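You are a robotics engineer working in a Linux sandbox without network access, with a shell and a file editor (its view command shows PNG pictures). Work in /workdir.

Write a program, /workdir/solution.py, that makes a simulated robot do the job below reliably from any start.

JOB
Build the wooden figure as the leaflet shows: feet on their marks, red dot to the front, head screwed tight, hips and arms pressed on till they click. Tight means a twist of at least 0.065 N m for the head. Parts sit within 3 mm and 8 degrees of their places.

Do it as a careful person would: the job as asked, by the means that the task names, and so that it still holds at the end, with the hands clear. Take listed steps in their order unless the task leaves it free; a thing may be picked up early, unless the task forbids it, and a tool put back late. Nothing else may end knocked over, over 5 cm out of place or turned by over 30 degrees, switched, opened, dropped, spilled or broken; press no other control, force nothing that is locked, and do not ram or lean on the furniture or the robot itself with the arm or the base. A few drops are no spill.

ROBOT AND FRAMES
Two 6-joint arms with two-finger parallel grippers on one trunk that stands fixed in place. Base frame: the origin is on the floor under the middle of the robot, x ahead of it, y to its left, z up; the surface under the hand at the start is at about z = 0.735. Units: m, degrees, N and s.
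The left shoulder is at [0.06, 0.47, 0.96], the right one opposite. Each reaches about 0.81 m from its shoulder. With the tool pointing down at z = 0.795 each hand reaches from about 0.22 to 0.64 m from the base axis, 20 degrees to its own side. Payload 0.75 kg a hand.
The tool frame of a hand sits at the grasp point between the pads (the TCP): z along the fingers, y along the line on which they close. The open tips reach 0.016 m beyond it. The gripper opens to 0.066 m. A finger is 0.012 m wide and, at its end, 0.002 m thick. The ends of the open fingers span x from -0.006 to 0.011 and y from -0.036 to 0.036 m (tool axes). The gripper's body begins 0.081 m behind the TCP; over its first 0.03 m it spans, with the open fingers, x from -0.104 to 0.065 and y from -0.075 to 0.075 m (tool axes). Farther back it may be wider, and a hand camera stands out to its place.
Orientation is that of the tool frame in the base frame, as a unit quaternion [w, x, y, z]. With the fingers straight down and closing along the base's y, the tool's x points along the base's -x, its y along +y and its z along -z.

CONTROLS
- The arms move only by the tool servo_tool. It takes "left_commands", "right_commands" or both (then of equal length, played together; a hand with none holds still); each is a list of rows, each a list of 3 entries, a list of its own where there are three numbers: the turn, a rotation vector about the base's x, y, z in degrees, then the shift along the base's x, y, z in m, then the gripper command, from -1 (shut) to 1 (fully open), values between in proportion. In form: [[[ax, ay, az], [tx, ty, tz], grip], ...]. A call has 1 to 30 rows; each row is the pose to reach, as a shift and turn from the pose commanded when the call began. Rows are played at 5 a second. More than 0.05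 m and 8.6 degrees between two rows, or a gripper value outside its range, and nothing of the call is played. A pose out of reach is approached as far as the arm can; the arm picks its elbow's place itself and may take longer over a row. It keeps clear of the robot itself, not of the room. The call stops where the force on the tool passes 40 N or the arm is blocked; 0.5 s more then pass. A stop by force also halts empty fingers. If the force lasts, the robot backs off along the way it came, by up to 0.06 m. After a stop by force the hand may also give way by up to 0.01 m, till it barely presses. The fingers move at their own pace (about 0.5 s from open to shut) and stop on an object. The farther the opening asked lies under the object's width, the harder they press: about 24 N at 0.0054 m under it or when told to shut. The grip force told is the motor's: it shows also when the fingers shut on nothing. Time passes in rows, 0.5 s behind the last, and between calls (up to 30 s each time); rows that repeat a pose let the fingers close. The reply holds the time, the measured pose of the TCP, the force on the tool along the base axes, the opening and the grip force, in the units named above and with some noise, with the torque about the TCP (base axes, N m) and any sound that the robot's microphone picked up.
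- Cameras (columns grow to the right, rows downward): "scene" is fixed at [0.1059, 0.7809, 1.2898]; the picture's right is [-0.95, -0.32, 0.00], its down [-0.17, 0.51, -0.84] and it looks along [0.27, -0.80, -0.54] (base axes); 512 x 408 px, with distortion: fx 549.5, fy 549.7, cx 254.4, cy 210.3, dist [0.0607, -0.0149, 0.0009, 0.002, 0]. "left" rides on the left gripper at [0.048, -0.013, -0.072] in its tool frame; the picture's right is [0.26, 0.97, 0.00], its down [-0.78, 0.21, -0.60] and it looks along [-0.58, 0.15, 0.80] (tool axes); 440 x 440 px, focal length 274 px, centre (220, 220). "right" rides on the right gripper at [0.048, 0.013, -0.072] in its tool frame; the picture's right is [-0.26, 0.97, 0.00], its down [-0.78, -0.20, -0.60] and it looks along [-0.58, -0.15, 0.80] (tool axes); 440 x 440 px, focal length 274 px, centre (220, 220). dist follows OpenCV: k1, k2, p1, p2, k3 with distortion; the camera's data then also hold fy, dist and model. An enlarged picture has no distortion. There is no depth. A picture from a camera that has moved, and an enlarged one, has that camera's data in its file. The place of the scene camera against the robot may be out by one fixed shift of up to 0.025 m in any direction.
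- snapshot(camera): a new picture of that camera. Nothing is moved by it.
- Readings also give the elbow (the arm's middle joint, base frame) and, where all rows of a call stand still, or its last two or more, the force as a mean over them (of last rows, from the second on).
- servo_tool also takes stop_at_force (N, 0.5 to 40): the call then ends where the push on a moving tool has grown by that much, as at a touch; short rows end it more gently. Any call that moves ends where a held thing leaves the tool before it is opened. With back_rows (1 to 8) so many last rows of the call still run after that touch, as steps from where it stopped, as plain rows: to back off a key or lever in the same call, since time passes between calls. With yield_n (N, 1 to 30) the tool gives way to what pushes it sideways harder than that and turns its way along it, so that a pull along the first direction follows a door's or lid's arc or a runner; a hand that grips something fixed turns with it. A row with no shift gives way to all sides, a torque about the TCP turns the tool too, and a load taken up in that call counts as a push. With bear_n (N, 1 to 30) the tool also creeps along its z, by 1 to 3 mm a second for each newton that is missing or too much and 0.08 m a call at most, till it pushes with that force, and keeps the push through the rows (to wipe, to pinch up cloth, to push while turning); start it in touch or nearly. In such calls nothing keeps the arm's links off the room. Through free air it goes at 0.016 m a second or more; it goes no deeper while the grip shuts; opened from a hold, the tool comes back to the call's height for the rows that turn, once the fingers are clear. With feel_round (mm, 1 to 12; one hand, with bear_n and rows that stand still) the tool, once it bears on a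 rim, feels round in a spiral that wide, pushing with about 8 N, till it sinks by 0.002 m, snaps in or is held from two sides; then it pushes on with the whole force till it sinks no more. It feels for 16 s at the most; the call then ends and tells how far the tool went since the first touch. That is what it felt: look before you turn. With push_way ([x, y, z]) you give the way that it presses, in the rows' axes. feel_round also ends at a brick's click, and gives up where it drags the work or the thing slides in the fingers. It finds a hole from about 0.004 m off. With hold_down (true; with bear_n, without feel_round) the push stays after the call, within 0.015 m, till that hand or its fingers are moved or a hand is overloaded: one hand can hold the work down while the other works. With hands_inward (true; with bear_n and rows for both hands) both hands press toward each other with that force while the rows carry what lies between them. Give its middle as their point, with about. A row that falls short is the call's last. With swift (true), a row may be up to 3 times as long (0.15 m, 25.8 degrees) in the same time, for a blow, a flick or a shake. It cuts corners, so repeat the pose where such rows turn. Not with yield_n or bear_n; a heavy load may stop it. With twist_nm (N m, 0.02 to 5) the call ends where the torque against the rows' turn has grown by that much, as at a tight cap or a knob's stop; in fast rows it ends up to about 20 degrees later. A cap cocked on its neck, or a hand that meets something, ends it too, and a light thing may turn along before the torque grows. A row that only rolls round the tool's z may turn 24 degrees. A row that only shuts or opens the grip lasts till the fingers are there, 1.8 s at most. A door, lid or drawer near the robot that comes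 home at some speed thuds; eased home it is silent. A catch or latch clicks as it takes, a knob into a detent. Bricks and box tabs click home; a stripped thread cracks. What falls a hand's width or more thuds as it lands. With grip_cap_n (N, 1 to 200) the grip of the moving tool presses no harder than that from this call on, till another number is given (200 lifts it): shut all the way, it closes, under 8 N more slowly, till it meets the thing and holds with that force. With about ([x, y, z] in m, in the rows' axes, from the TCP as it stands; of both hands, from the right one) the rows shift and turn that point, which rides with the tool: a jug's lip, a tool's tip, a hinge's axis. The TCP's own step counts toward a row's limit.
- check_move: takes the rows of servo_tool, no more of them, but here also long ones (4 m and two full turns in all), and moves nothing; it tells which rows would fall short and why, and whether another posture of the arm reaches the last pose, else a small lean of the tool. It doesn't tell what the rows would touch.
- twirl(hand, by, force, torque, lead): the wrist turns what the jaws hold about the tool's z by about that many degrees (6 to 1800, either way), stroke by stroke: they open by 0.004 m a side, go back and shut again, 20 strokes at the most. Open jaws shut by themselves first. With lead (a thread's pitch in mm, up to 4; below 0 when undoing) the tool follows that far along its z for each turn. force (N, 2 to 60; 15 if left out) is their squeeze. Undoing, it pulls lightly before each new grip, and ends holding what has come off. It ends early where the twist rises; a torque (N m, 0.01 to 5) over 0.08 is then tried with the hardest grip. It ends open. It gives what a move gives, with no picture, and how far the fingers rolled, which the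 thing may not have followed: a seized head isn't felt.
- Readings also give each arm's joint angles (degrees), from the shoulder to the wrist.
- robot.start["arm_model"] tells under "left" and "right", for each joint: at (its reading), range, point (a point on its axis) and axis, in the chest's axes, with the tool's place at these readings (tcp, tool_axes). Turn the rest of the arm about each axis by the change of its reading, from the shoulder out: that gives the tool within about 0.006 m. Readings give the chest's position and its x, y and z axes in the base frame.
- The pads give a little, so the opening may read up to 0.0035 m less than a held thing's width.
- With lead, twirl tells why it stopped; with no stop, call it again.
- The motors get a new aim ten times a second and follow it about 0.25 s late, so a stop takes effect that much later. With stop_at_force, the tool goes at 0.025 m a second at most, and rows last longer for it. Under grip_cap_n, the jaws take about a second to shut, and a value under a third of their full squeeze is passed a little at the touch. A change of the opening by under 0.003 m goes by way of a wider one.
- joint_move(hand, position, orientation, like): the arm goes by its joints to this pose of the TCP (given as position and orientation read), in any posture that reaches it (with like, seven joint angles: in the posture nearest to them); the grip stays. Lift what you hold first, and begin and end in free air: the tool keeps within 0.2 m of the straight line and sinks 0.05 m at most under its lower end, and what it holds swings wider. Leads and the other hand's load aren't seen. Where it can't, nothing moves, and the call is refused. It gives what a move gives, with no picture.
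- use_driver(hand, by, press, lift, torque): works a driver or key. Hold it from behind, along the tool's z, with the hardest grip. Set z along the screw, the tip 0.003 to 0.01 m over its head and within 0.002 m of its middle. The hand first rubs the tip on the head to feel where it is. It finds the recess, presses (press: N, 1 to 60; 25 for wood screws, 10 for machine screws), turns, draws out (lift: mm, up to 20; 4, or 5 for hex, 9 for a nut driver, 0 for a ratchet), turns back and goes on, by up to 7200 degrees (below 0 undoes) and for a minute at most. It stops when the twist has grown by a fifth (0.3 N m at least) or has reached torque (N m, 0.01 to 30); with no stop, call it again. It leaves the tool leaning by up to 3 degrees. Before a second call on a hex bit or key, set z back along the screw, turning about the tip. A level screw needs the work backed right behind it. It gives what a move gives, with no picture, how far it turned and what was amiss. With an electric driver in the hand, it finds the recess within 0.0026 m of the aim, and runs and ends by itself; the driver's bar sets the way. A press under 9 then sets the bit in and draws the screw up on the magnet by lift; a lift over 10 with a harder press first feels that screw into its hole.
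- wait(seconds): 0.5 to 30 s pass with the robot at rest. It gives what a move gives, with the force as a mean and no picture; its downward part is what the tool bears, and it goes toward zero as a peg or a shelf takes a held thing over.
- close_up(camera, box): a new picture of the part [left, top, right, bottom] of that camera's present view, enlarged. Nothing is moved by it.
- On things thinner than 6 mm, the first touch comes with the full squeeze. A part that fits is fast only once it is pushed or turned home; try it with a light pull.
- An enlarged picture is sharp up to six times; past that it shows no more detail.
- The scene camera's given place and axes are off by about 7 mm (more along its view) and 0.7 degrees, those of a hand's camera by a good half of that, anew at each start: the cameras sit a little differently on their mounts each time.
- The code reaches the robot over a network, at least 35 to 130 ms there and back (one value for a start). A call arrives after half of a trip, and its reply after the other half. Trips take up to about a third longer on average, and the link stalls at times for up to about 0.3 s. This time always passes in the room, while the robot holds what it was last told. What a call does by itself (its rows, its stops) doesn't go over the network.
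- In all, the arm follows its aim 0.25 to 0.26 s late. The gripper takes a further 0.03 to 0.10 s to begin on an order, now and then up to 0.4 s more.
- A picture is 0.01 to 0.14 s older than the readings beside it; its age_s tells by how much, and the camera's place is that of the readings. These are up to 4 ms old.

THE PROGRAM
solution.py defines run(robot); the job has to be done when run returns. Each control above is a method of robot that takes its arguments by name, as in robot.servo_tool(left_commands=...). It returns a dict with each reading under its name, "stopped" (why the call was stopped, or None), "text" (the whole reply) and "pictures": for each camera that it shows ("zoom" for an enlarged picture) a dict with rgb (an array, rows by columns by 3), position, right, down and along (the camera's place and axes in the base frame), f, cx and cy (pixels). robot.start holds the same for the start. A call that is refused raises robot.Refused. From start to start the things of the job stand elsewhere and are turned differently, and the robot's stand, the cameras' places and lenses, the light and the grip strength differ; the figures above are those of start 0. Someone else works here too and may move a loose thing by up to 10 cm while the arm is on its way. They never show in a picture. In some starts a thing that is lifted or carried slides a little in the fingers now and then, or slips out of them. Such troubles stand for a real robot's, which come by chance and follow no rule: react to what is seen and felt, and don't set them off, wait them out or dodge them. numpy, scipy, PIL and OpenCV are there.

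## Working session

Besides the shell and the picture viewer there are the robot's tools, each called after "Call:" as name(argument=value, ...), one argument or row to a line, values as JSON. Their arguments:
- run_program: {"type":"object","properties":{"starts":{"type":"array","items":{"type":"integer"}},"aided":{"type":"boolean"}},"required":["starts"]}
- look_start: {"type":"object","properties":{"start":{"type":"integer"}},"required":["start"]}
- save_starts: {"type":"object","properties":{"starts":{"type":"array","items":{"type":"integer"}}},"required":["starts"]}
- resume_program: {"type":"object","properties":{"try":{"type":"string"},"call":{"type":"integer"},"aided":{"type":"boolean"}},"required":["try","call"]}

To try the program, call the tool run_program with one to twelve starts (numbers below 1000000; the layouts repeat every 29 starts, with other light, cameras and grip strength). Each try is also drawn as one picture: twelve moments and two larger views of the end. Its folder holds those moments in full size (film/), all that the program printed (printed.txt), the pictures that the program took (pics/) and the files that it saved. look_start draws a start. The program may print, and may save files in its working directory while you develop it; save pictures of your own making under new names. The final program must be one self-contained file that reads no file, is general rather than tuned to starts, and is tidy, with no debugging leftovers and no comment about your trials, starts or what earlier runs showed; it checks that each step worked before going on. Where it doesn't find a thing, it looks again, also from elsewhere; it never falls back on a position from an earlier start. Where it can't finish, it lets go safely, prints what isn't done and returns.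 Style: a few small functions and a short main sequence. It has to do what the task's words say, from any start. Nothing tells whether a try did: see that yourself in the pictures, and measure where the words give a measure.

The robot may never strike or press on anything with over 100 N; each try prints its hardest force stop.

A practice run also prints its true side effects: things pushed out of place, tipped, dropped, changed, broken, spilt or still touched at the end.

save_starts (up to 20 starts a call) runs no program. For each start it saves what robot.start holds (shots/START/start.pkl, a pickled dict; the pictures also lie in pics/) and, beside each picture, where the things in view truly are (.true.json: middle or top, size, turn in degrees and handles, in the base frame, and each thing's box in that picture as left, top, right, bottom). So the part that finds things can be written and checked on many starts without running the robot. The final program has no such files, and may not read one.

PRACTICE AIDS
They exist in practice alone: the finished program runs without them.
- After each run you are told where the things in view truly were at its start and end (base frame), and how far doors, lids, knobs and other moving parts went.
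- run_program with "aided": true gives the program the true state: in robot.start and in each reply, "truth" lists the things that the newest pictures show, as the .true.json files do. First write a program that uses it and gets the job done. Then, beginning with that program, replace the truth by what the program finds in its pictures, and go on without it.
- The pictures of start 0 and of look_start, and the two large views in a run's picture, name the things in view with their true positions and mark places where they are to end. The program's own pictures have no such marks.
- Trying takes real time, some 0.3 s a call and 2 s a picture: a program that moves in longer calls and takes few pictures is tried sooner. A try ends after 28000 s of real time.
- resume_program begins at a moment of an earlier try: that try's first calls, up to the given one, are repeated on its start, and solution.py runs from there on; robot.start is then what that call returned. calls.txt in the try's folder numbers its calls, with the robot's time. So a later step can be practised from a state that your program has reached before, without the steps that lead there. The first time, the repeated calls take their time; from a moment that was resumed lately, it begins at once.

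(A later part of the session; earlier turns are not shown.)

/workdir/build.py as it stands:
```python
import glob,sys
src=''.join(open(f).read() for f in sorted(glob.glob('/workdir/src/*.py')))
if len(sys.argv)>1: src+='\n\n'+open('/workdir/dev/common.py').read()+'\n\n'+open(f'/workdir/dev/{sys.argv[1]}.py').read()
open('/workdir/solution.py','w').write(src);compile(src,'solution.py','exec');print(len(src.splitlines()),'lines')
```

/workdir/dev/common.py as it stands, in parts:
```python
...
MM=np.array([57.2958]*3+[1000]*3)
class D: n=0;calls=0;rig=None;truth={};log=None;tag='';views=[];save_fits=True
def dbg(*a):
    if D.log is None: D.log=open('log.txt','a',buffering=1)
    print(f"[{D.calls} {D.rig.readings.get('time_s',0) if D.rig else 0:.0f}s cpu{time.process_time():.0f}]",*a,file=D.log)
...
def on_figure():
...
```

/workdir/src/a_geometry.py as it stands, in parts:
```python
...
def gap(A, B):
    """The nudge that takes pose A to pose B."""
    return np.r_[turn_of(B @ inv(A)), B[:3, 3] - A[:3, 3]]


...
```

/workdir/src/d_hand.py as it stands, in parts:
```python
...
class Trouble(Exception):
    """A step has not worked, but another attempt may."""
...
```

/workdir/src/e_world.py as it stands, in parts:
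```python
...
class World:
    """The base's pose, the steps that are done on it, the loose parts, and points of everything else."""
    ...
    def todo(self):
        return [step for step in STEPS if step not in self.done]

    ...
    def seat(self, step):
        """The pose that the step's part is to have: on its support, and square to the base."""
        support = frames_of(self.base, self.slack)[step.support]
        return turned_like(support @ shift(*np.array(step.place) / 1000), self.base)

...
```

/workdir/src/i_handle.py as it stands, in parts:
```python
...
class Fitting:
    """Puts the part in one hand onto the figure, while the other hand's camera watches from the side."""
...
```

```bash
cd /workdir && cat > dev/inj.py <<'EOF'
D.limit=1750
S=int(os.getcwd().split('start')[-1]) if 'start' in os.getcwd() else 0
PAT={1013:'A',1017:'B',1018:'D',1019:'C',1020:'A',1021:'B',1022:'D',1023:'E'}.get(S,'A')
FORCE={'A':['hanging arm','waving arm'],'B':['hanging arm'],'C':['hips'],'D':[],'E':['waving arm']}[PAT]
_chk=Fitting.check
def chk(s,l):
    r=_chk(s,l)
    if s.step.name in FORCE: FORCE.remove(s.step.name);dbg('INJECT check false',PAT,s.step.name);D.block=PAT in 'BE';return False
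    return r
Fitting.check=chk
_prs=Fitting.press
def prs(s):
    if PAT=='D' and s.step.name=='hanging arm' and not hasattr(D,'did'): D.did=1;dbg('INJECT no press, clicks',s.hand.rig.clicks,s.world.clicks);raise Trouble('injected')
    return _prs(s)
Fitting.press=prs
_ins=inspect
def inspect(world,hands):
    step,c=world.todo[0],world.clicks;n=len(world.done)
    if getattr(D,'block',0): world.clicks=99
    F=World.finish;got=[]
    def fin(w,t): got.append(gap(w.seat(step),t.pose)*MM);F(w,t)
    World.finish=fin
    try: _ins(world,hands)
    finally:
        World.finish=F
        if getattr(D,'block',0): world.clicks=c;D.block=0
    dbg('INSPECT',step.name,'finished' if got else 'open',got or [gap(world.seat(step),t.pose)*MM for t in world.loose if t.name==step.name],'clicks',hands[0].rig.clicks,c,'TRUE',on_figure())
EOF
python3 build.py inj
```

```text
2530 lines
```

Call:
run_program(
  starts=[1013,1017,1018,1019,1020,1021,1022,1023],
  aided=true,
)

```text
start 1013: the program ran to its end; ended at 1489 s after 1010 calls; force stops 0; side effects: none; picture: runs/039_start1013/film.png
truly, at the start (base frame, m): figure base middle [0.473, 0.089, 0.807], turned -178.0 degrees; shin with foot middle [0.51, 0.333, 0.763], turned 123.0 degrees; thigh middle [0.258, 0.192, 0.763], turned 91.0 degrees; shin with foot middle [0.3, 0.062, 0.763], turned 37.0 degrees; thigh middle [0.574, 0.307, 0.763], turned -2.0 degrees; waist ball middle [0.251, -0.117, 0.742], turned 66.0 degrees; chest piece middle [0.527, -0.048, 0.768], turned 58.0 degrees; neck middle [0.463, -0.129, 0.752], turned -49.0 degrees; hips with spine middle [0.527, -0.144, 0.798], turned -117.0 degrees; head middle [0.411, -0.123, 0.764], turned -87.0 degrees; hanging arm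 middle [0.322, 0.18, 0.742], turned 174.0 degrees; waving arm middle [0.329, -0.075, 0.742], turned -125.0 degrees; trunk parts board middle [0.46, -0.087, 0.749], turned -90.0 degrees; leg parts board middle [0.46, 0.235, 0.751], turned -90.0 degrees; leaflet middle [0.683, 0.041, 0.868], turned -88.0 degrees
truly, at the end (base frame, m): figure base middle [0.301, 0.056, 0.807], turned -72.0 degrees; shin with foot middle [0.288, 0.066, 0.783], turned -70.0 degrees; thigh middle [0.297, 0.069, 0.839], turned -128.0 degrees; shin with foot middle [0.296, 0.041, 0.783], turned -72.0 degrees; thigh middle [0.305, 0.044, 0.839], turned -47.0 degrees; waist ball middle [0.302, 0.056, 0.902], turned 12.0 degrees; chest piece middle [0.301, 0.057, 0.93], turned -74.0 degrees; neck middle [0.302, 0.057, 0.957], turned 26.0 degrees; hips with spine middle [0.301, 0.056, 0.919], turned -74.0 degrees; head middle [0.301, 0.056, 0.979], turned 62.0 degrees; hanging arm middle [0.288, 0.103, 0.899], turned -74.0 degrees; waving arm middle [0.322, -0.011, 0.965], turned -73.0 degrees; yellow t-shirt middle [0.452, 0.469, 0.761], its own corners (two of the hem, then the upper outer ends) [[0.47, 0.461, 0.736], [0.436, 0.519, 0.736], [0.414, 0.556, 0.74], [0.519, 0.396, 0.736]], the middle of its top edge [0.452, 0.584, 0.736], 24% lying open; leg parts board middle [0.46, 0.235, 0.751], turned -90.0 degrees
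Setback: the shin is not on the figure as it should be
Setback: the hanging arm is not on the figure as it should be
Setback: the waving arm does not sit in its place
The figure is built.

start 1017: the program ran to its end; ended at 1251 s after 918 calls; force stops 0; side effects: none; picture: runs/039_start1017/film.png
truly, at the start (base frame, m): figure base middle [0.422, 0.091, 0.807], turned -88.0 degrees; shin with foot middle [0.443, 0.265, 0.775], turned -104.0 degrees; thigh middle [0.52, 0.129, 0.763], turned -163.0 degrees; shin with foot middle [0.53, 0.047, 0.763], turned 118.0 degrees; thigh middle [0.452, 0.34, 0.763], turned -113.0 degrees; waist ball middle [0.24, -0.083, 0.742], turned -110.0 degrees; chest piece middle [0.329, -0.172, 0.756], turned 11.0 degrees; neck middle [0.323, 0.157, 0.74], turned 47.0 degrees; hips with spine middle [0.514, -0.023, 0.798], turned 9.0 degrees; head middle [0.438, -0.148, 0.764], turned -28.0 degrees; hanging arm middle [0.293, 0.25, 0.742], turned -159.0 degrees; waving arm middle [0.324, -0.081, 0.742], turned -113.0 degrees; trunk parts board middle [0.475, -0.082, 0.749], turned -93.0 degrees; leg parts board middle [0.449, 0.232, 0.751], turned -81.0 degrees; leaflet middle [0.673, 0.032, 0.868], turned -90.0 degrees; yellow t-shirt middle [0.452, 0.469, 0.761], its own corners (two of the hem, then the upper outer ends) [[0.47, 0.461, 0.736], [0.436, 0.519, 0.736], [0.414, 0.556, 0.74], [0.519, 0.396, 0.736]], the middle of its top edge [0.452, 0.584, 0.736], 24% lying open
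truly, at the end (base frame, m): figure base middle [0.332, 0.064, 0.807], turned -94.0 degrees; shin with foot middle [0.324, 0.078, 0.783], turned -94.0 degrees; thigh middle [0.331, 0.052, 0.839], turned 135.0 degrees; shin with foot middle [0.322, 0.051, 0.783], turned -87.0 degrees; thigh middle [0.333, 0.077, 0.839], turned 102.0 degrees; waist ball middle [0.332, 0.065, 0.902], turned -83.0 degrees; chest piece middle [0.332, 0.065, 0.93], turned -95.0 degrees; neck middle [0.333, 0.064, 0.957], turned 57.0 degrees; hips with spine middle [0.332, 0.064, 0.919], turned 86.0 degrees; head middle [0.332, 0.064, 0.979], turned 80.0 degrees; hanging arm middle [0.336, 0.112, 0.899], turned -92.0 degrees; waving arm middle [0.328, -0.006, 0.965], turned -93.0 degrees; yellow t-shirt middle [0.452, 0.469, 0.761], its own corners (two of the hem, then the upper outer ends) [[0.47, 0.461, 0.736], [0.436, 0.519, 0.736], [0.414, 0.556, 0.74], [0.519, 0.396, 0.736]], the middle of its top edge [0.452, 0.584, 0.736], 24% lying open; leg parts board middle [0.449, 0.232, 0.751], turned -81.0 degrees
Setback: the shin is not on the figure as it should be
Setback: the hanging arm does not sit in its place
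The figure is built.

start 1018: the program ran to its end; ended at 1953 s after 1333 calls; force stops 1, the hardest at 40 N; side effects: none; picture: runs/039_start1018/film.png
truly, at the start (base frame, m): figure base middle [0.34, 0.122, 0.807], turned -89.0 degrees; shin with foot middle [0.346, 0.269, 0.775], turned -68.0 degrees; thigh middle [0.486, 0.194, 0.763], turned 43.0 degrees; shin with foot middle [0.421, 0.196, 0.743], turned -79.0 degrees; thigh middle [0.235, 0.144, 0.763], turned -87.0 degrees; waist ball middle [0.528, 0.01, 0.742], turned 128.0 degrees; chest piece middle [0.47, -0.104, 0.768], turned -19.0 degrees; neck middle [0.248, 0.22, 0.74], turned -95.0 degrees; hips with spine middle [0.456, 0.121, 0.786], turned -88.0 degrees; head middle [0.4, -0.103, 0.764], turned -86.0 degrees; hanging arm middle [0.263, 0.311, 0.742], turned -157.0 degrees; waving arm middle [0.258, -0.045, 0.742], turned -121.0 degrees; leg parts board middle [0.406, 0.298, 0.751], turned -80.0 degrees; trunk parts board middle [0.433, -0.051, 0.749], turned -86.0 degrees; leaflet middle [0.642, 0.109, 0.868], turned -90.0 degrees; yellow t-shirt middle [0.402, 0.519, 0.761], its own corners (two of the hem, then the upper outer ends) [[0.42, 0.511, 0.736], [0.386, 0.57, 0.736], [0.364, 0.606, 0.74], [0.469, 0.446, 0.736]], the middle of its top edge [0.402, 0.634, 0.736], 24% lying open
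truly, at the end (base frame, m): figure base middle [0.302, 0.076, 0.807], turned -89.0 degrees; shin with foot middle [0.293, 0.088, 0.783], turned -89.0 degrees; thigh middle [0.302, 0.088, 0.839], turned -10.0 degrees; shin with foot middle [0.293, 0.062, 0.783], turned -90.0 degrees; thigh middle [0.302, 0.063, 0.839], turned -66.0 degrees; waist ball middle [0.303, 0.075, 0.902], turned 78.0 degrees; chest piece middle [0.302, 0.076, 0.93], turned -88.0 degrees; hips with spine middle [0.302, 0.076, 0.919], turned -88.0 degrees; head middle [0.302, 0.076, 0.979], turned -41.0 degrees; hanging arm middle [0.299, 0.119, 0.9], turned -84.0 degrees; waving arm middle [0.258, -0.045, 0.742], turned -121.0 degrees; trunk parts board middle [0.432, -0.051, 0.749], turned -86.0 degrees; leg parts board middle [0.406, 0.298, 0.751], turned -80.0 degrees; yellow t-shirt middle [0.402, 0.519, 0.761], its own corners (two of the hem, then the upper outer ends) [[0.42, 0.511, 0.736], [0.386, 0.57, 0.736], [0.364, 0.606, 0.74], [0.469, 0.446, 0.736]], the middle of its top edge [0.402, 0.634, 0.736], 24% lying open
Setback: injected
Setback: the hanging arm is nowhere to be seen
Setback: the hanging arm is nowhere to be seen
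Setback: the hanging arm is nowhere to be seen
CAPPED

start 1019: the program ran to its end; ended at 1217 s after 866 calls; force stops 0; side effects: none; picture: runs/039_start1019/film.png
truly, at the start (base frame, m): figure base middle [0.501, 0.085, 0.807], turned 88.0 degrees; shin with foot middle [0.569, 0.266, 0.743], turned 9.0 degrees; thigh middle [0.509, 0.337, 0.763], turned -115.0 degrees; shin with foot middle [0.292, 0.138, 0.763], turned 152.0 degrees; thigh middle [0.402, 0.047, 0.763], turned 162.0 degrees; waist ball middle [0.4, 0.129, 0.742], turned -10.0 degrees; chest piece middle [0.337, 0.051, 0.756], turned 81.0 degrees; neck middle [0.347, -0.161, 0.74], turned -40.0 degrees; hips with spine middle [0.511, -0.124, 0.798], turned -87.0 degrees; head middle [0.419, -0.127, 0.764], turned -170.0 degrees; hanging arm middle [0.308, 0.27, 0.742], turned -173.0 degrees; waving arm middle [0.323, -0.078, 0.742], turned -132.0 degrees; leg parts board middle [0.45, 0.231, 0.751], turned -88.0 degrees; trunk parts board middle [0.469, -0.084, 0.749], turned -87.0 degrees; leaflet middle [0.689, 0.047, 0.868], turned -89.0 degrees; yellow t-shirt middle [0.452, 0.469, 0.761], its own corners (two of the hem, then the upper outer ends) [[0.47, 0.461, 0.736], [0.436, 0.519, 0.736], [0.414, 0.556, 0.74], [0.519, 0.396, 0.736]], the middle of its top edge [0.452, 0.584, 0.736], 24% lying open
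truly, at the end (base frame, m): figure base middle [0.306, -0.05, 0.807], turned -88.0 degrees; shin with foot middle [0.298, -0.064, 0.783], turned -90.0 degrees; thigh middle [0.306, -0.064, 0.839], turned -156.0 degrees; shin with foot middle [0.297, -0.038, 0.783], turned -87.0 degrees; thigh middle [0.305, -0.038, 0.839], turned -171.0 degrees; waist ball middle [0.306, -0.05, 0.902], turned -105.0 degrees; chest piece middle [0.306, -0.051, 0.93], turned -89.0 degrees; neck middle [0.306, -0.051, 0.957], turned -58.0 degrees; hips with spine middle [0.306, -0.05, 0.919], turned -87.0 degrees; head middle [0.306, -0.05, 0.979], turned -97.0 degrees; hanging arm middle [0.305, -0.003, 0.899], turned -87.0 degrees; waving arm middle [0.308, -0.122, 0.965], turned -88.0 degrees; yellow t-shirt middle [0.452, 0.469, 0.761], its own corners (two of the hem, then the upper outer ends) [[0.47, 0.461, 0.736], [0.436, 0.519, 0.736], [0.414, 0.556, 0.74], [0.519, 0.396, 0.736]], the middle of its top edge [0.452, 0.584, 0.736], 24% lying open; leg parts board middle [0.45, 0.231, 0.751], turned -88.0 degrees
Setback: the hips does not sit in its place
The figure is built.

start 1020: the program ran to its end; ended at 1162 s after 839 calls; force stops 0; side effects: none; picture: runs/039_start1020/film.png
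truly, at the start (base frame, m): figure base middle [0.328, 0.137, 0.807], turned -87.0 degrees; shin with foot middle [0.53, 0.336, 0.763], turned -84.0 degrees; thigh middle [0.422, 0.366, 0.763], turned -146.0 degrees; shin with foot middle [0.284, 0.373, 0.763], turned -139.0 degrees; thigh middle [0.211, 0.162, 0.763], turned 65.0 degrees; waist ball middle [0.496, 0.126, 0.742], turned -118.0 degrees; chest piece middle [0.517, 0.029, 0.748], turned -90.0 degrees; neck middle [0.451, -0.139, 0.74], turned -98.0 degrees; hips with spine middle [0.512, -0.084, 0.791], turned -4.0 degrees; head middle [0.374, -0.087, 0.764], turned -90.0 degrees; hanging arm middle [0.27, 0.279, 0.742], turned -164.0 degrees; waving arm middle [0.275, -0.066, 0.742], turned -139.0 degrees; trunk parts board middle [0.41, -0.037, 0.749], turned -90.0 degrees; leg parts board middle [0.41, 0.285, 0.751], turned -90.0 degrees; yellow t-shirt middle [0.402, 0.519, 0.761], its own corners (two of the hem, then the upper outer ends) [[0.42, 0.511, 0.736], [0.386, 0.57, 0.736], [0.364, 0.606, 0.74], [0.469, 0.446, 0.736]], the middle of its top edge [0.402, 0.634, 0.736], 24% lying open; leaflet middle [0.643, 0.094, 0.868], turned -89.0 degrees
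truly, at the end (base frame, m): figure base middle [0.306, 0.098, 0.807], turned -90.0 degrees; shin with foot middle [0.297, 0.084, 0.783], turned -91.0 degrees; thigh middle [0.306, 0.11, 0.839], turned -2.0 degrees; shin with foot middle [0.297, 0.11, 0.783], turned -88.0 degrees; thigh middle [0.306, 0.084, 0.839], turned 171.0 degrees; waist ball middle [0.306, 0.097, 0.902], turned 151.0 degrees; chest piece middle [0.306, 0.098, 0.93], turned -88.0 degrees; neck middle [0.306, 0.097, 0.957], turned 9.0 degrees; hips with spine middle [0.306, 0.098, 0.919], turned 92.0 degrees; head middle [0.306, 0.098, 0.979], turned 98.0 degrees; hanging arm middle [0.304, 0.145, 0.899], turned -86.0 degrees; waving arm middle [0.307, 0.027, 0.965], turned -90.0 degrees; leg parts board middle [0.41, 0.285, 0.751], turned -90.0 degrees; yellow t-shirt middle [0.402, 0.519, 0.761], its own corners (two of the hem, then the upper outer ends) [[0.42, 0.511, 0.736], [0.386, 0.57, 0.736], [0.364, 0.606, 0.74], [0.469, 0.446, 0.736]], the middle of its top edge [0.402, 0.634, 0.736], 24% lying open
Setback: the hanging arm does not sit in its place
Setback: the waving arm does not sit in its place
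The figure is built.

start 1021: the program ran to its end; ended at 1881 s after 1260 calls; force stops 0; side effects: none; picture: runs/039_start1021/film.png
truly, at the start (base frame, m): figure base middle [0.385, 0.085, 0.807], turned -90.0 degrees; shin with foot middle [0.266, 0.081, 0.763], turned 19.0 degrees; thigh middle [0.513, 0.043, 0.763], turned -20.0 degrees; shin with foot middle [0.406, 0.163, 0.754], turned -2.0 degrees; thigh middle [0.242, 0.144, 0.763], turned -151.0 degrees; waist ball middle [0.48, -0.136, 0.754], turned -100.0 degrees; chest piece middle [0.527, 0.108, 0.756], turned -162.0 degrees; neck middle [0.569, -0.066, 0.74], turned -91.0 degrees; hips with spine middle [0.304, -0.17, 0.786], turned 166.0 degrees; head middle [0.369, -0.155, 0.752], turned 9.0 degrees; hanging arm middle [0.319, 0.24, 0.742], turned 175.0 degrees; waving arm middle [0.323, -0.077, 0.742], turned -140.0 degrees; trunk parts board middle [0.468, -0.088, 0.749], turned -93.0 degrees; leg parts board middle [0.46, 0.26, 0.751], turned -87.0 degrees; yellow t-shirt middle [0.452, 0.469, 0.761], its own corners (two of the hem, then the upper outer ends) [[0.47, 0.461, 0.736], [0.436, 0.519, 0.736], [0.414, 0.556, 0.74], [0.519, 0.396, 0.736]], the middle of its top edge [0.452, 0.584, 0.736], 24% lying open; leaflet middle [0.689, 0.045, 0.868], turned -90.0 degrees
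truly, at the end (base frame, m): figure base middle [0.355, 0.062, 0.807], turned -92.0 degrees; shin with foot middle [0.347, 0.075, 0.783], turned -96.0 degrees; thigh middle [0.354, 0.048, 0.839], turned -26.0 degrees; shin with foot middle [0.345, 0.047, 0.783], turned -81.0 degrees; thigh middle [0.355, 0.074, 0.839], turned 12.0 degrees; waist ball middle [0.355, 0.061, 0.902], turned -98.0 degrees; chest piece middle [0.355, 0.061, 0.93], turned -90.0 degrees; neck middle [0.356, 0.061, 0.957], turned -54.0 degrees; hips with spine middle [0.355, 0.062, 0.919], turned 90.0 degrees; head middle [0.355, 0.062, 0.979], turned 100.0 degrees; hanging arm middle [0.355, 0.109, 0.899], turned -90.0 degrees; waving arm middle [0.355, -0.009, 0.965], turned -91.0 degrees; yellow t-shirt middle [0.452, 0.469, 0.761], its own corners (two of the hem, then the upper outer ends) [[0.47, 0.461, 0.736], [0.436, 0.519, 0.736], [0.414, 0.556, 0.74], [0.519, 0.396, 0.736]], the middle of its top edge [0.452, 0.584, 0.736], 24% lying open; leg parts board middle [0.46, 0.26, 0.751], turned -87.0 degrees
Setback: the shin is not where it was
Setback: the shin is not in the fingers as it should be
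Setback: the figure is not where it should be
Setback: the right hand was stopped: stopped in row 11 (right hand): the held thing left the tool; the commanded pose is now the measured one
Setback: the hanging arm does not sit in its place
The figure is built.

start 1022: the program ran to its end; ended at 1476 s after 982 calls; force stops 0; side effects: none; picture: runs/039_start1022/film.png
truly, at the start (base frame, m): figure base middle [0.413, 0.067, 0.807], turned -88.0 degrees; shin with foot middle [0.447, 0.273, 0.775], turned -54.0 degrees; thigh middle [0.253, 0.106, 0.763], turned -35.0 degrees; shin with foot middle [0.516, 0.195, 0.763], turned 84.0 degrees; thigh middle [0.322, 0.318, 0.763], turned 147.0 degrees; waist ball middle [0.492, -0.177, 0.742], turned -46.0 degrees; chest piece middle [0.269, 0.039, 0.756], turned 40.0 degrees; neck middle [0.47, -0.097, 0.752], turned -173.0 degrees; hips with spine middle [0.319, -0.173, 0.786], turned -16.0 degrees; head middle [0.43, -0.141, 0.764], turned -119.0 degrees; hanging arm middle [0.286, 0.198, 0.742], turned -169.0 degrees; waving arm middle [0.311, -0.078, 0.742], turned -135.0 degrees; trunk parts board middle [0.474, -0.091, 0.749], turned -86.0 degrees; leg parts board middle [0.454, 0.252, 0.751], turned -89.0 degrees; leaflet middle [0.683, 0.075, 0.868], turned -91.0 degrees; yellow t-shirt middle [0.452, 0.469, 0.761], its own corners (two of the hem, then the upper outer ends) [[0.47, 0.461, 0.736], [0.436, 0.52, 0.736], [0.414, 0.556, 0.74], [0.518, 0.396, 0.736]], the middle of its top edge [0.452, 0.584, 0.736], 24% lying open
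truly, at the end (base frame, m): figure base middle [0.376, 0.07, 0.807], turned -87.0 degrees; shin with foot middle [0.366, 0.082, 0.783], turned -86.0 degrees; thigh middle [0.377, 0.057, 0.839], turned 175.0 degrees; shin with foot middle [0.368, 0.056, 0.783], turned -86.0 degrees; thigh middle [0.375, 0.083, 0.839], turned -107.0 degrees; waist ball middle [0.375, 0.07, 0.902], turned -59.0 degrees; chest piece middle [0.376, 0.07, 0.93], turned -87.0 degrees; hips with spine middle [0.376, 0.07, 0.919], turned 93.0 degrees; hanging arm middle [0.373, 0.113, 0.9], turned -85.0 degrees; waving arm middle [0.311, -0.078, 0.742], turned -135.0 degrees; trunk parts board middle [0.474, -0.091, 0.749], turned -86.0 degrees; yellow t-shirt middle [0.452, 0.469, 0.761], its own corners (two of the hem, then the upper outer ends) [[0.47, 0.461, 0.736], [0.436, 0.52, 0.736], [0.414, 0.556, 0.74], [0.518, 0.396, 0.736]], the middle of its top edge [0.452, 0.584, 0.736], 24% lying open; leg parts board middle [0.454, 0.252, 0.751], turned -89.0 degrees
Setback: injected
Setback: the hanging arm is nowhere to be seen
Setback: the hanging arm is nowhere to be seen
Setback: the hanging arm is nowhere to be seen
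CAPPED

start 1023: the program ran to its end; ended at 1281 s after 929 calls; force stops 0; side effects: none; picture: runs/039_start1023/film.png
truly, at the start (base frame, m): figure base middle [0.393, 0.034, 0.807], turned -84.0 degrees; shin with foot middle [0.482, 0.264, 0.775], turned -9.0 degrees; thigh middle [0.496, -0.005, 0.763], turned -69.0 degrees; shin with foot middle [0.528, 0.302, 0.763], turned 95.0 degrees; thigh middle [0.279, -0.001, 0.763], turned -137.0 degrees; waist ball middle [0.287, 0.052, 0.742], turned 154.0 degrees; chest piece middle [0.524, -0.109, 0.768], turned 26.0 degrees; neck middle [0.419, -0.097, 0.752], turned -91.0 degrees; hips with spine middle [0.552, -0.179, 0.786], turned 104.0 degrees; head middle [0.419, -0.175, 0.764], turned 31.0 degrees; hanging arm middle [0.281, 0.186, 0.742], turned -160.0 degrees; waving arm middle [0.313, -0.143, 0.742], turned -157.0 degrees; leg parts board middle [0.461, 0.233, 0.751], turned -79.0 degrees; yellow t-shirt middle [0.452, 0.419, 0.761], its own corners (two of the hem, then the upper outer ends) [[0.47, 0.411, 0.736], [0.436, 0.47, 0.736], [0.414, 0.506, 0.74], [0.518, 0.346, 0.736]], the middle of its top edge [0.452, 0.534, 0.736], 24% lying open; trunk parts board middle [0.46, -0.137, 0.749], turned -90.0 degrees; leaflet middle [0.689, -0.005, 0.868], turned -90.0 degrees
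truly, at the end (base frame, m): figure base middle [0.367, 0.077, 0.807], turned -91.0 degrees; shin with foot middle [0.359, 0.089, 0.783], turned -87.0 degrees; thigh middle [0.367, 0.064, 0.839], turned -13.0 degrees; shin with foot middle [0.359, 0.064, 0.783], turned -92.0 degrees; thigh middle [0.368, 0.09, 0.839], turned -131.0 degrees; waist ball middle [0.367, 0.077, 0.902], turned 81.0 degrees; chest piece middle [0.367, 0.077, 0.93], turned -89.0 degrees; neck middle [0.367, 0.077, 0.957], turned -117.0 degrees; hips with spine middle [0.367, 0.077, 0.919], turned 91.0 degrees; head middle [0.367, 0.077, 0.979], turned -179.0 degrees; hanging arm middle [0.367, 0.125, 0.899], turned -91.0 degrees; waving arm middle [0.367, 0.006, 0.965], turned -91.0 degrees; yellow t-shirt middle [0.452, 0.419, 0.761], its own corners (two of the hem, then the upper outer ends) [[0.47, 0.411, 0.736], [0.436, 0.47, 0.736], [0.414, 0.506, 0.74], [0.518, 0.346, 0.736]], the middle of its top edge [0.452, 0.534, 0.736], 24% lying open; leg parts board middle [0.461, 0.233, 0.751], turned -79.0 degrees; trunk parts board middle [0.457, -0.137, 0.749], turned -88.0 degrees
Setback: the head is not where it was
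Setback: the waving arm does not sit in its place
The figure is built.
```

```bash
cd /workdir && for s in 1021 1017; do echo == $s; grep -E "check (OK|OFF)|INSPECT|INJECT|TROUBLE" runs/039_start$s/log.txt | sed -E 's/cpu[0-9]+//; s/\[.build.*\] TRUE/TRUE/' | grep -oE "^\[[0-9]+ [0-9]+s \] [A-Za-z]+ [A-Za-z]+ [a-z]+( [a-z]+)?|miss \[[^]]*\]|shi\([^)]*\)|base\[[^]]*\] y[-0-9]+" | tr '\n' ' ' | sed -E 's/\[([0-9]+ [0-9]+s)/\n[\1/g'; echo; done; for s in 1013 1018 1019 1020 1022 1023; do echo == $s; grep -E "INSPECT|TROUBLE.*arm|INJECT" runs/039_start$s/log.txt | sed -E 's/(shi|thi|wai|nec|hea|hip)\([^)]*\) ?//g' | cut -c1-260; done; grep -E "measure|check" runs/039_start1013/log.txt | awk -F'[[ ]' '$2>760' | cut -c1-150 | head -14
```

```text
== 1021

[245 320s ] check OK shin miss base[0.352, 0.06] y-91 shi(13,8,28 y0 t0) 
[250 343s ] TROUBLE the shin is base[0.352, 0.06] y-91 shi(13,8,28 y0 t0) 
[270 374s ] INSPECT shin open base[0.352, 0.06] y-91 shi(13,8,28 y0 t0) 
[353 535s ] TROUBLE the shin is base[0.352, 0.06] y-91 shi(13,8,28 y0 t0) shi(-10,8,170 y-22 t2) 
[380 587s ] INSPECT shin open base[0.352, 0.06] y-91 shi(13,8,28 y0 t0) 
[460 711s ] check OK shin miss base[0.352, 0.06] y-91 shi(13,8,28 y0 t0) shi(-13,9,28 y0 t0) 
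[462 711s ] check OK shin miss base[0.352, 0.06] y-91 shi(13,8,28 y0 t0) shi(-13,9,28 y0 t0) 
[502 768s ] check OK thigh miss base[0.353, 0.06] y-92 shi(12,8,28 y1 t0) shi(-13,9,28 y0 t0) 
[544 820s ] check OK thigh miss base[0.353, 0.059] y-91 shi(13,8,28 y0 t0) shi(-13,9,28 y0 t0) 
[566 862s ] TROUBLE the figure is base[0.36, 0.072] y-91 shi(9,10,35 y1 t11) shi(-16,11,39 y0 t10) 
[589 904s ] INSPECT hips open base[0.354, 0.061] y-91 shi(14,8,28 y-3 t1) shi(-14,9,28 y12 t0) 
[687 1055s ] TROUBLE the right hand base[0.354, 0.061] y-91 shi(14,8,28 y-3 t1) shi(-14,9,28 y12 t0) 
[709 1096s ] INSPECT hips open base[0.354, 0.061] y-91 shi(14,8,28 y-3 t1) shi(-14,9,28 y12 t0) 
[797 1230s ] check OK hips miss base[0.354, 0.061] y-91 shi(14,8,28 y-3 t0) shi(-14,9,28 y12 t0) 
[849 1291s ] check OK waist miss base[0.354, 0.061] y-91 shi(14,9,28 y-3 t0) shi(-14,9,28 y12 t0) 
[893 1343s ] check OK chest miss base[0.354, 0.061] y-91 shi(14,9,28 y-3 t0) shi(-14,9,28 y12 t0) 
[938 1395s ] check OK neck miss base[0.354, 0.061] y-91 shi(14,9,28 y-3 t0) shi(-14,9,28 y12 t0) 
[1053 1614s ] check OK head miss base[0.354, 0.061] y-92 shi(14,9,28 y-4 t0) shi(-14,10,28 y11 t0) 
[1121 1685s ] check OK hanging arm miss [ 0.83 -0.13  0.21 -0.38  0.16 -0.06] base[0.355, 0.062] y-91 shi(13,9,28 y-3 t0) shi(-15,10,28 y11 t0) 
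[1121 1685s ] INJECT check false 
[1121 1685s ] TROUBLE the hanging arm base[0.355, 0.062] y-91 shi(13,9,28 y-3 t0) shi(-15,10,28 y11 t0) 
[1146 1727s ] INSPECT hanging arm open base[0.355, 0.062] y-91 shi(13,9,28 y-3 t0) shi(-15,10,28 y11 t0) 
[1203 1808s ] check OK hanging arm miss [ 0.42  0.09 -1.53  0.69  0.97 -0.16] base[0.355, 0.062] y-92 shi(13,8,28 y-4 t0) shi(-15,9,28 y11 t0) 
[1257 1869s ] check OK waving arm miss [ 0.45  0.33  0.79 -0.09 -0.53 -0.18] base[0.355, 0.062] y-92 shi(13,8,28 y-4 t0) shi(-15,9,28 y11 t0) 
== 1017

[224 290s ] check OK shin miss base[0.33, 0.063] y-91 shi(13,9,28 y0 t0) 
[275 355s ] TROUBLE the shin is base[0.328, 0.064] y-92 shi(13,8,28 y0 t0) shi(-16,8,28 y23 t0) 
[298 400s ] INSPECT shin open base[0.328, 0.064] y-92 shi(13,8,28 y0 t0) shi(-16,8,28 y23 t0) 
[348 471s ] check OK shin miss base[0.329, 0.066] y-92 shi(13,8,28 y0 t0) shi(-13,9,28 y7 t0) 
[350 471s ] check OK shin miss base[0.329, 0.066] y-92 shi(13,8,28 y0 t0) shi(-13,9,28 y7 t0) 
[395 537s ] check OK thigh miss base[0.329, 0.066] y-93 shi(13,9,28 y0 t0) shi(-13,8,28 y8 t0) 
[441 592s ] check OK thigh miss base[0.329, 0.066] y-93 shi(13,9,28 y0 t0) shi(-14,8,28 y7 t0) 
[486 643s ] check OK hips miss base[0.329, 0.066] y-93 shi(13,9,28 y0 t0) shi(-14,8,28 y7 t0) 
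[529 692s ] check OK waist miss base[0.329, 0.066] y-93 shi(13,9,28 y0 t0) shi(-14,8,28 y7 t0) 
[572 744s ] check OK chest miss base[0.329, 0.066] y-93 shi(13,9,28 y0 t0) shi(-14,8,28 y7 t0) 
[612 792s ] check OK neck miss base[0.329, 0.066] y-93 shi(13,9,28 y0 t0) shi(-14,8,28 y7 t0) 
[730 1006s ] check OK head miss base[0.33, 0.064] y-93 shi(13,9,28 y-1 t0) shi(-13,8,28 y7 t0) 
[781 1064s ] check OK hanging arm miss [ 0.65 -0.06 -0.21  0.18  0.62  0.04] base[0.331, 0.065] y-92 shi(13,9,28 y-1 t0) shi(-14,9,28 y7 t0) 
[781 1064s ] INJECT check false 
[781 1064s ] TROUBLE the hanging arm base[0.331, 0.065] y-92 shi(13,9,28 y-1 t0) shi(-14,9,28 y7 t0) 
[808 1105s ] INSPECT hanging arm open base[0.331, 0.065] y-92 shi(13,9,28 y-1 t0) shi(-14,9,28 y7 t0) 
[862 1183s ] check OK hanging arm miss [-0.47  0.15  0.81  0.73 -0.63 -0.13] base[0.332, 0.064] y-94 shi(13,10,28 y0 t0) shi(-14,9,28 y7 t0) 
[914 1238s ] check OK waving arm miss [ 0.59  0.23  0.53 -0.18 -0.27 -0.25] base[0.332, 0.064] y-94 shi(13,9,28 y0 t0) shi(-14,9,28 y7 t0) 
== 1013
[273 384s cpu67] INSPECT shin open [array([-0.21, -0.13, 28.75,  0.17, -0.22,  0.67])] clicks 0 0 TRUE base[0.316, 0.057] y-91.0 
[890 1306s cpu143] TROUBLE the hanging arm is not on the figure as it should be ['build', 'build', 'carry_out', 'chk', 'check'] TRUE base[0.301, 0.056] y-73.0 che(1,-0,175 y-2 t0) han(48,-2,144 y-2 t0)
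[915 1346s cpu146] INSPECT hanging arm finished [array([-0.16,  0.04, -1.75,  1.35,  0.74, -0.35])] clicks 2 1 TRUE base[0.3, 0.056] y-73.0 che(1,-1,175 y-2 t0) han(48,-2,144 y-2 t0)
[988 1444s cpu155] INJECT check false A waving arm
[988 1444s cpu155] TROUBLE the waving arm does not sit in its place ['keep_trying', 'build', 'build', 'carry_out'] TRUE base[0.301, 0.056] y-72.0 che(1,-0,175 y-2 t0) han(49,-2,144 y-2 t0) wav(-70,1,210 y-1 t0)
[1009 1484s cpu158] INSPECT waving arm finished [array([-0.27, -0.08, -0.33, -0.29, -0.5 , -0.66])] clicks 3 2 TRUE base[0.301, 0.056] y-72.0 che(1,-0,175 y-2 t0) han(49,-2,144 y-2 t0) wav(-70,1,210 y-1 t0)
== 1018
[779 1045s cpu92] INJECT no press, clicks 1 1
[809 1090s cpu95] INSPECT hanging arm open [] clicks 1 1 TRUE base[0.302, 0.076] y-89.0 che(0,-0,175 y1 t0) han(43,2,145 y5 t6)
[943 1303s cpu119] TROUBLE the hanging arm is nowhere to be seen ['keep_trying', 'build', 'build', 'carry_out', 'fetch'] TRUE base[0.302, 0.076] y-89.0 che(0,-0,175 y1 t0) han(43,2,145 y5 t6)
[962 1344s cpu122] INSPECT hanging arm open [] clicks 1 1 TRUE base[0.302, 0.076] y-89.0 che(0,-0,175 y1 t0) han(43,2,145 y5 t6)
[1171 1677s cpu155] TROUBLE the hanging arm is nowhere to be seen ['keep_trying', 'build', 'build', 'carry_out', 'fetch'] TRUE base[0.302, 0.076] y-89.0 che(0,-0,175 y1 t0) han(43,2,145 y5 t6)
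[1193 1718s cpu158] INSPECT hanging arm open [] clicks 1 1 TRUE base[0.302, 0.076] y-89.0 che(0,-0,175 y1 t0) han(43,2,145 y5 t6)
[1333 1952s cpu179] TROUBLE the hanging arm is nowhere to be seen ['keep_trying', 'build', 'build', 'carry_out', 'fetch'] TRUE base[0.302, 0.076] y-89.0 che(0,-0,175 y1 t0) han(43,2,145 y5 t6)
== 1019
[497 684s cpu78] INJECT check false C hips
[517 719s cpu80] INSPECT hips finished [array([ 0.17, -0.08,  0.44, -0.45,  0.45, -0.22])] clicks 1 0 TRUE base[0.306, -0.054] y-90.0 
== 1020
[721 986s cpu123] INJECT check false A hanging arm
[721 986s cpu123] TROUBLE the hanging arm does not sit in its place ['keep_trying', 'build', 'build', 'carry_out'] TRUE base[0.306, 0.098] y-90.0 che(0,0,175 y2 t0) han(47,2,144 y4 t0)
[746 1027s cpu126] INSPECT hanging arm finished [array([ 0.05,  0.01,  3.3 , -0.79,  0.39, -0.55])] clicks 2 1 TRUE base[0.306, 0.098] y-90.0 che(0,0,175 y2 t0) han(47,2,144 y4 t0)
[817 1123s cpu137] INJECT check false A waving arm
[817 1123s cpu137] TROUBLE the waving arm does not sit in its place ['keep_trying', 'build', 'build', 'carry_out'] TRUE base[0.306, 0.098] y-90.0 che(0,0,175 y2 t0) han(47,2,144 y4 t0) wav(-71,-1,210 y0 t0)
[838 1157s cpu140] INSPECT waving arm finished [array([-0.25,  0.07, -0.79, -0.72, -0.63,  0.28])] clicks 3 2 TRUE base[0.306, 0.098] y-90.0 che(0,0,175 y2 t0) han(47,2,144 y4 t0) wav(-71,-1,210 y0 t0)
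== 1022
[692 930s cpu93] INJECT no press, clicks 1 1
[717 976s cpu96] INSPECT hanging arm open [] clicks 1 1 TRUE base[0.376, 0.07] y-87.0 che(0,0,175 y0 t0) han(43,1,145 y2 t6)
[786 1107s cpu112] TROUBLE the hanging arm is nowhere to be seen ['keep_trying', 'build', 'build', 'carry_out', 'fetch'] TRUE base[0.376, 0.07] y-87.0 che(0,0,175 y0 t0) han(43,1,145 y2 t6)
[804 1140s cpu115] INSPECT hanging arm open [] clicks 1 1 TRUE base[0.376, 0.07] y-87.0 che(0,0,175 y0 t0) han(43,1,145 y2 t6)
[873 1275s cpu132] TROUBLE the hanging arm is nowhere to be seen ['keep_trying', 'build', 'build', 'carry_out', 'fetch'] TRUE base[0.376, 0.07] y-87.0 che(0,0,175 y0 t0) han(43,1,145 y2 t6)
[896 1316s cpu136] INSPECT hanging arm open [] clicks 1 1 TRUE base[0.376, 0.07] y-87.0 che(0,0,175 y0 t0) han(43,1,145 y2 t6)
[982 1476s cpu158] TROUBLE the hanging arm is nowhere to be seen ['keep_trying', 'build', 'build', 'carry_out', 'fetch'] TRUE base[0.376, 0.07] y-87.0 che(0,0,175 y0 t0) han(43,1,145 y2 t6)
== 1023
[600 753s cpu83] INSPECT head open [] clicks 1 1 TRUE base[0.367, 0.081] y-91.0 che(-1,1,175 y1 t0) 
[848 1148s cpu103] INJECT check false E waving arm
[848 1148s cpu103] TROUBLE the waving arm does not sit in its place ['keep_trying', 'build', 'build', 'carry_out'] TRUE base[0.367, 0.079] y-92.0 che(-0,0,175 y2 t0) han(48,2,144 y0 t0) wav(-71,-1,210 y1 t0)
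[869 1182s cpu106] INSPECT waving arm open [array([-0.11, -0.11, -0.39,  0.42, -0.8 , -0.49])] clicks 3 2 TRUE base[0.367, 0.079] y-92.0 che(-0,0,175 y2 t0) han(48,2,144 y0 t0) wav(-71,-1,210 y1 t0)
[765 1063s cpu119] measure [0.55 0.75] miss [-0.42  0.13  0.   -0.14 -0.2   4.09] hips [ 0.05 -0.07 -0.68] chest [-0.   -0.1  -0.86]
[806 1167s cpu120]     servo_tool {'twist_nm': 0.125} stopped in row 3 (left hand): the torque grew by the amount asked; the commanded pose is now the
[811 1174s cpu120]     servo_tool {'twist_nm': 0.125} stopped in row 3 (left hand): the torque grew by the amount asked; the commanded pose is now the
[819 1189s cpu120] measure [0.65 0.74] miss [-1.75 -1.07 -0.01 -0.16 -0.52  0.43] hips [ 0.1  -0.01 -1.01] chest [-0.03 -0.03 -0.75]
[819 1189s cpu120] check OK head miss [-1.75 -1.07 -0.01 -0.16 -0.52  0.43] TRUE base[0.315, 0.054] y-91.0 shi(13,9,28 y2 t0) thi(12,0,84 y-56 t0) shi
[863 1291s cpu141] measure [0.58 0.77] miss [-0.9  -0.84  0.7   0.01  0.21 25.29] hips [ 0.1  -0.   -0.34] chest [ 0.01  0.01 -0.  ]
[868 1291s cpu142] measure [0.62 0.79] miss [-1.18 -0.29  2.8   0.51  0.33 25.22] hips [-0.01  0.01 -0.65] chest [ 0.02  0.   -0.7 ]
[872 1293s cpu142] measure [0.64 0.81] miss [-1.02 -0.29  1.19  0.48  1.54 15.62] hips [ 0.03  0.07 -0.57] chest [ 0.06  0.02 -0.87]
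[879 1298s cpu142] measure [0.64 0.81] miss [-0.78 -0.03 -0.15 -0.55 -0.85  7.  ] hips [ 0.05  0.07 -0.74] chest [ 0.04  0.03 -0.7 ]
[883 1300s cpu143] measure [0.64 0.78] miss [-0.98  0.36  0.5  -0.18 -0.1   0.06] hips [ 0.06  0.06 -0.37] chest [-0.01  0.09 -0.13]
[890 1306s cpu143] measure [0.13 0.12] miss [-1.01 -2.76  0.13  4.35 -6.6   1.11] hips [-0.05 -0.03  0.12] chest [-0.02  0.01  0.19]
[890 1306s cpu143] TROUBLE the hanging arm is not on the figure as it should be ['build', 'build', 'carry_out', 'chk', 'check'] TRUE base[0.301, 0.056
[958 1425s cpu153] measure [0.61 0.79] miss [-0.48  0.56  0.46  0.69  1.11 22.79] hips [ 0.    0.04 -0.6 ] chest [ 0.01  0.04 -1.91]
[963 1425s cpu154] measure [0.59 0.82] miss [-0.37  0.82 -0.12  0.66  1.44 22.85] hips [ 0.01 -0.01 -0.9 ] chest [ 0.06  0.02 -1.37]
```

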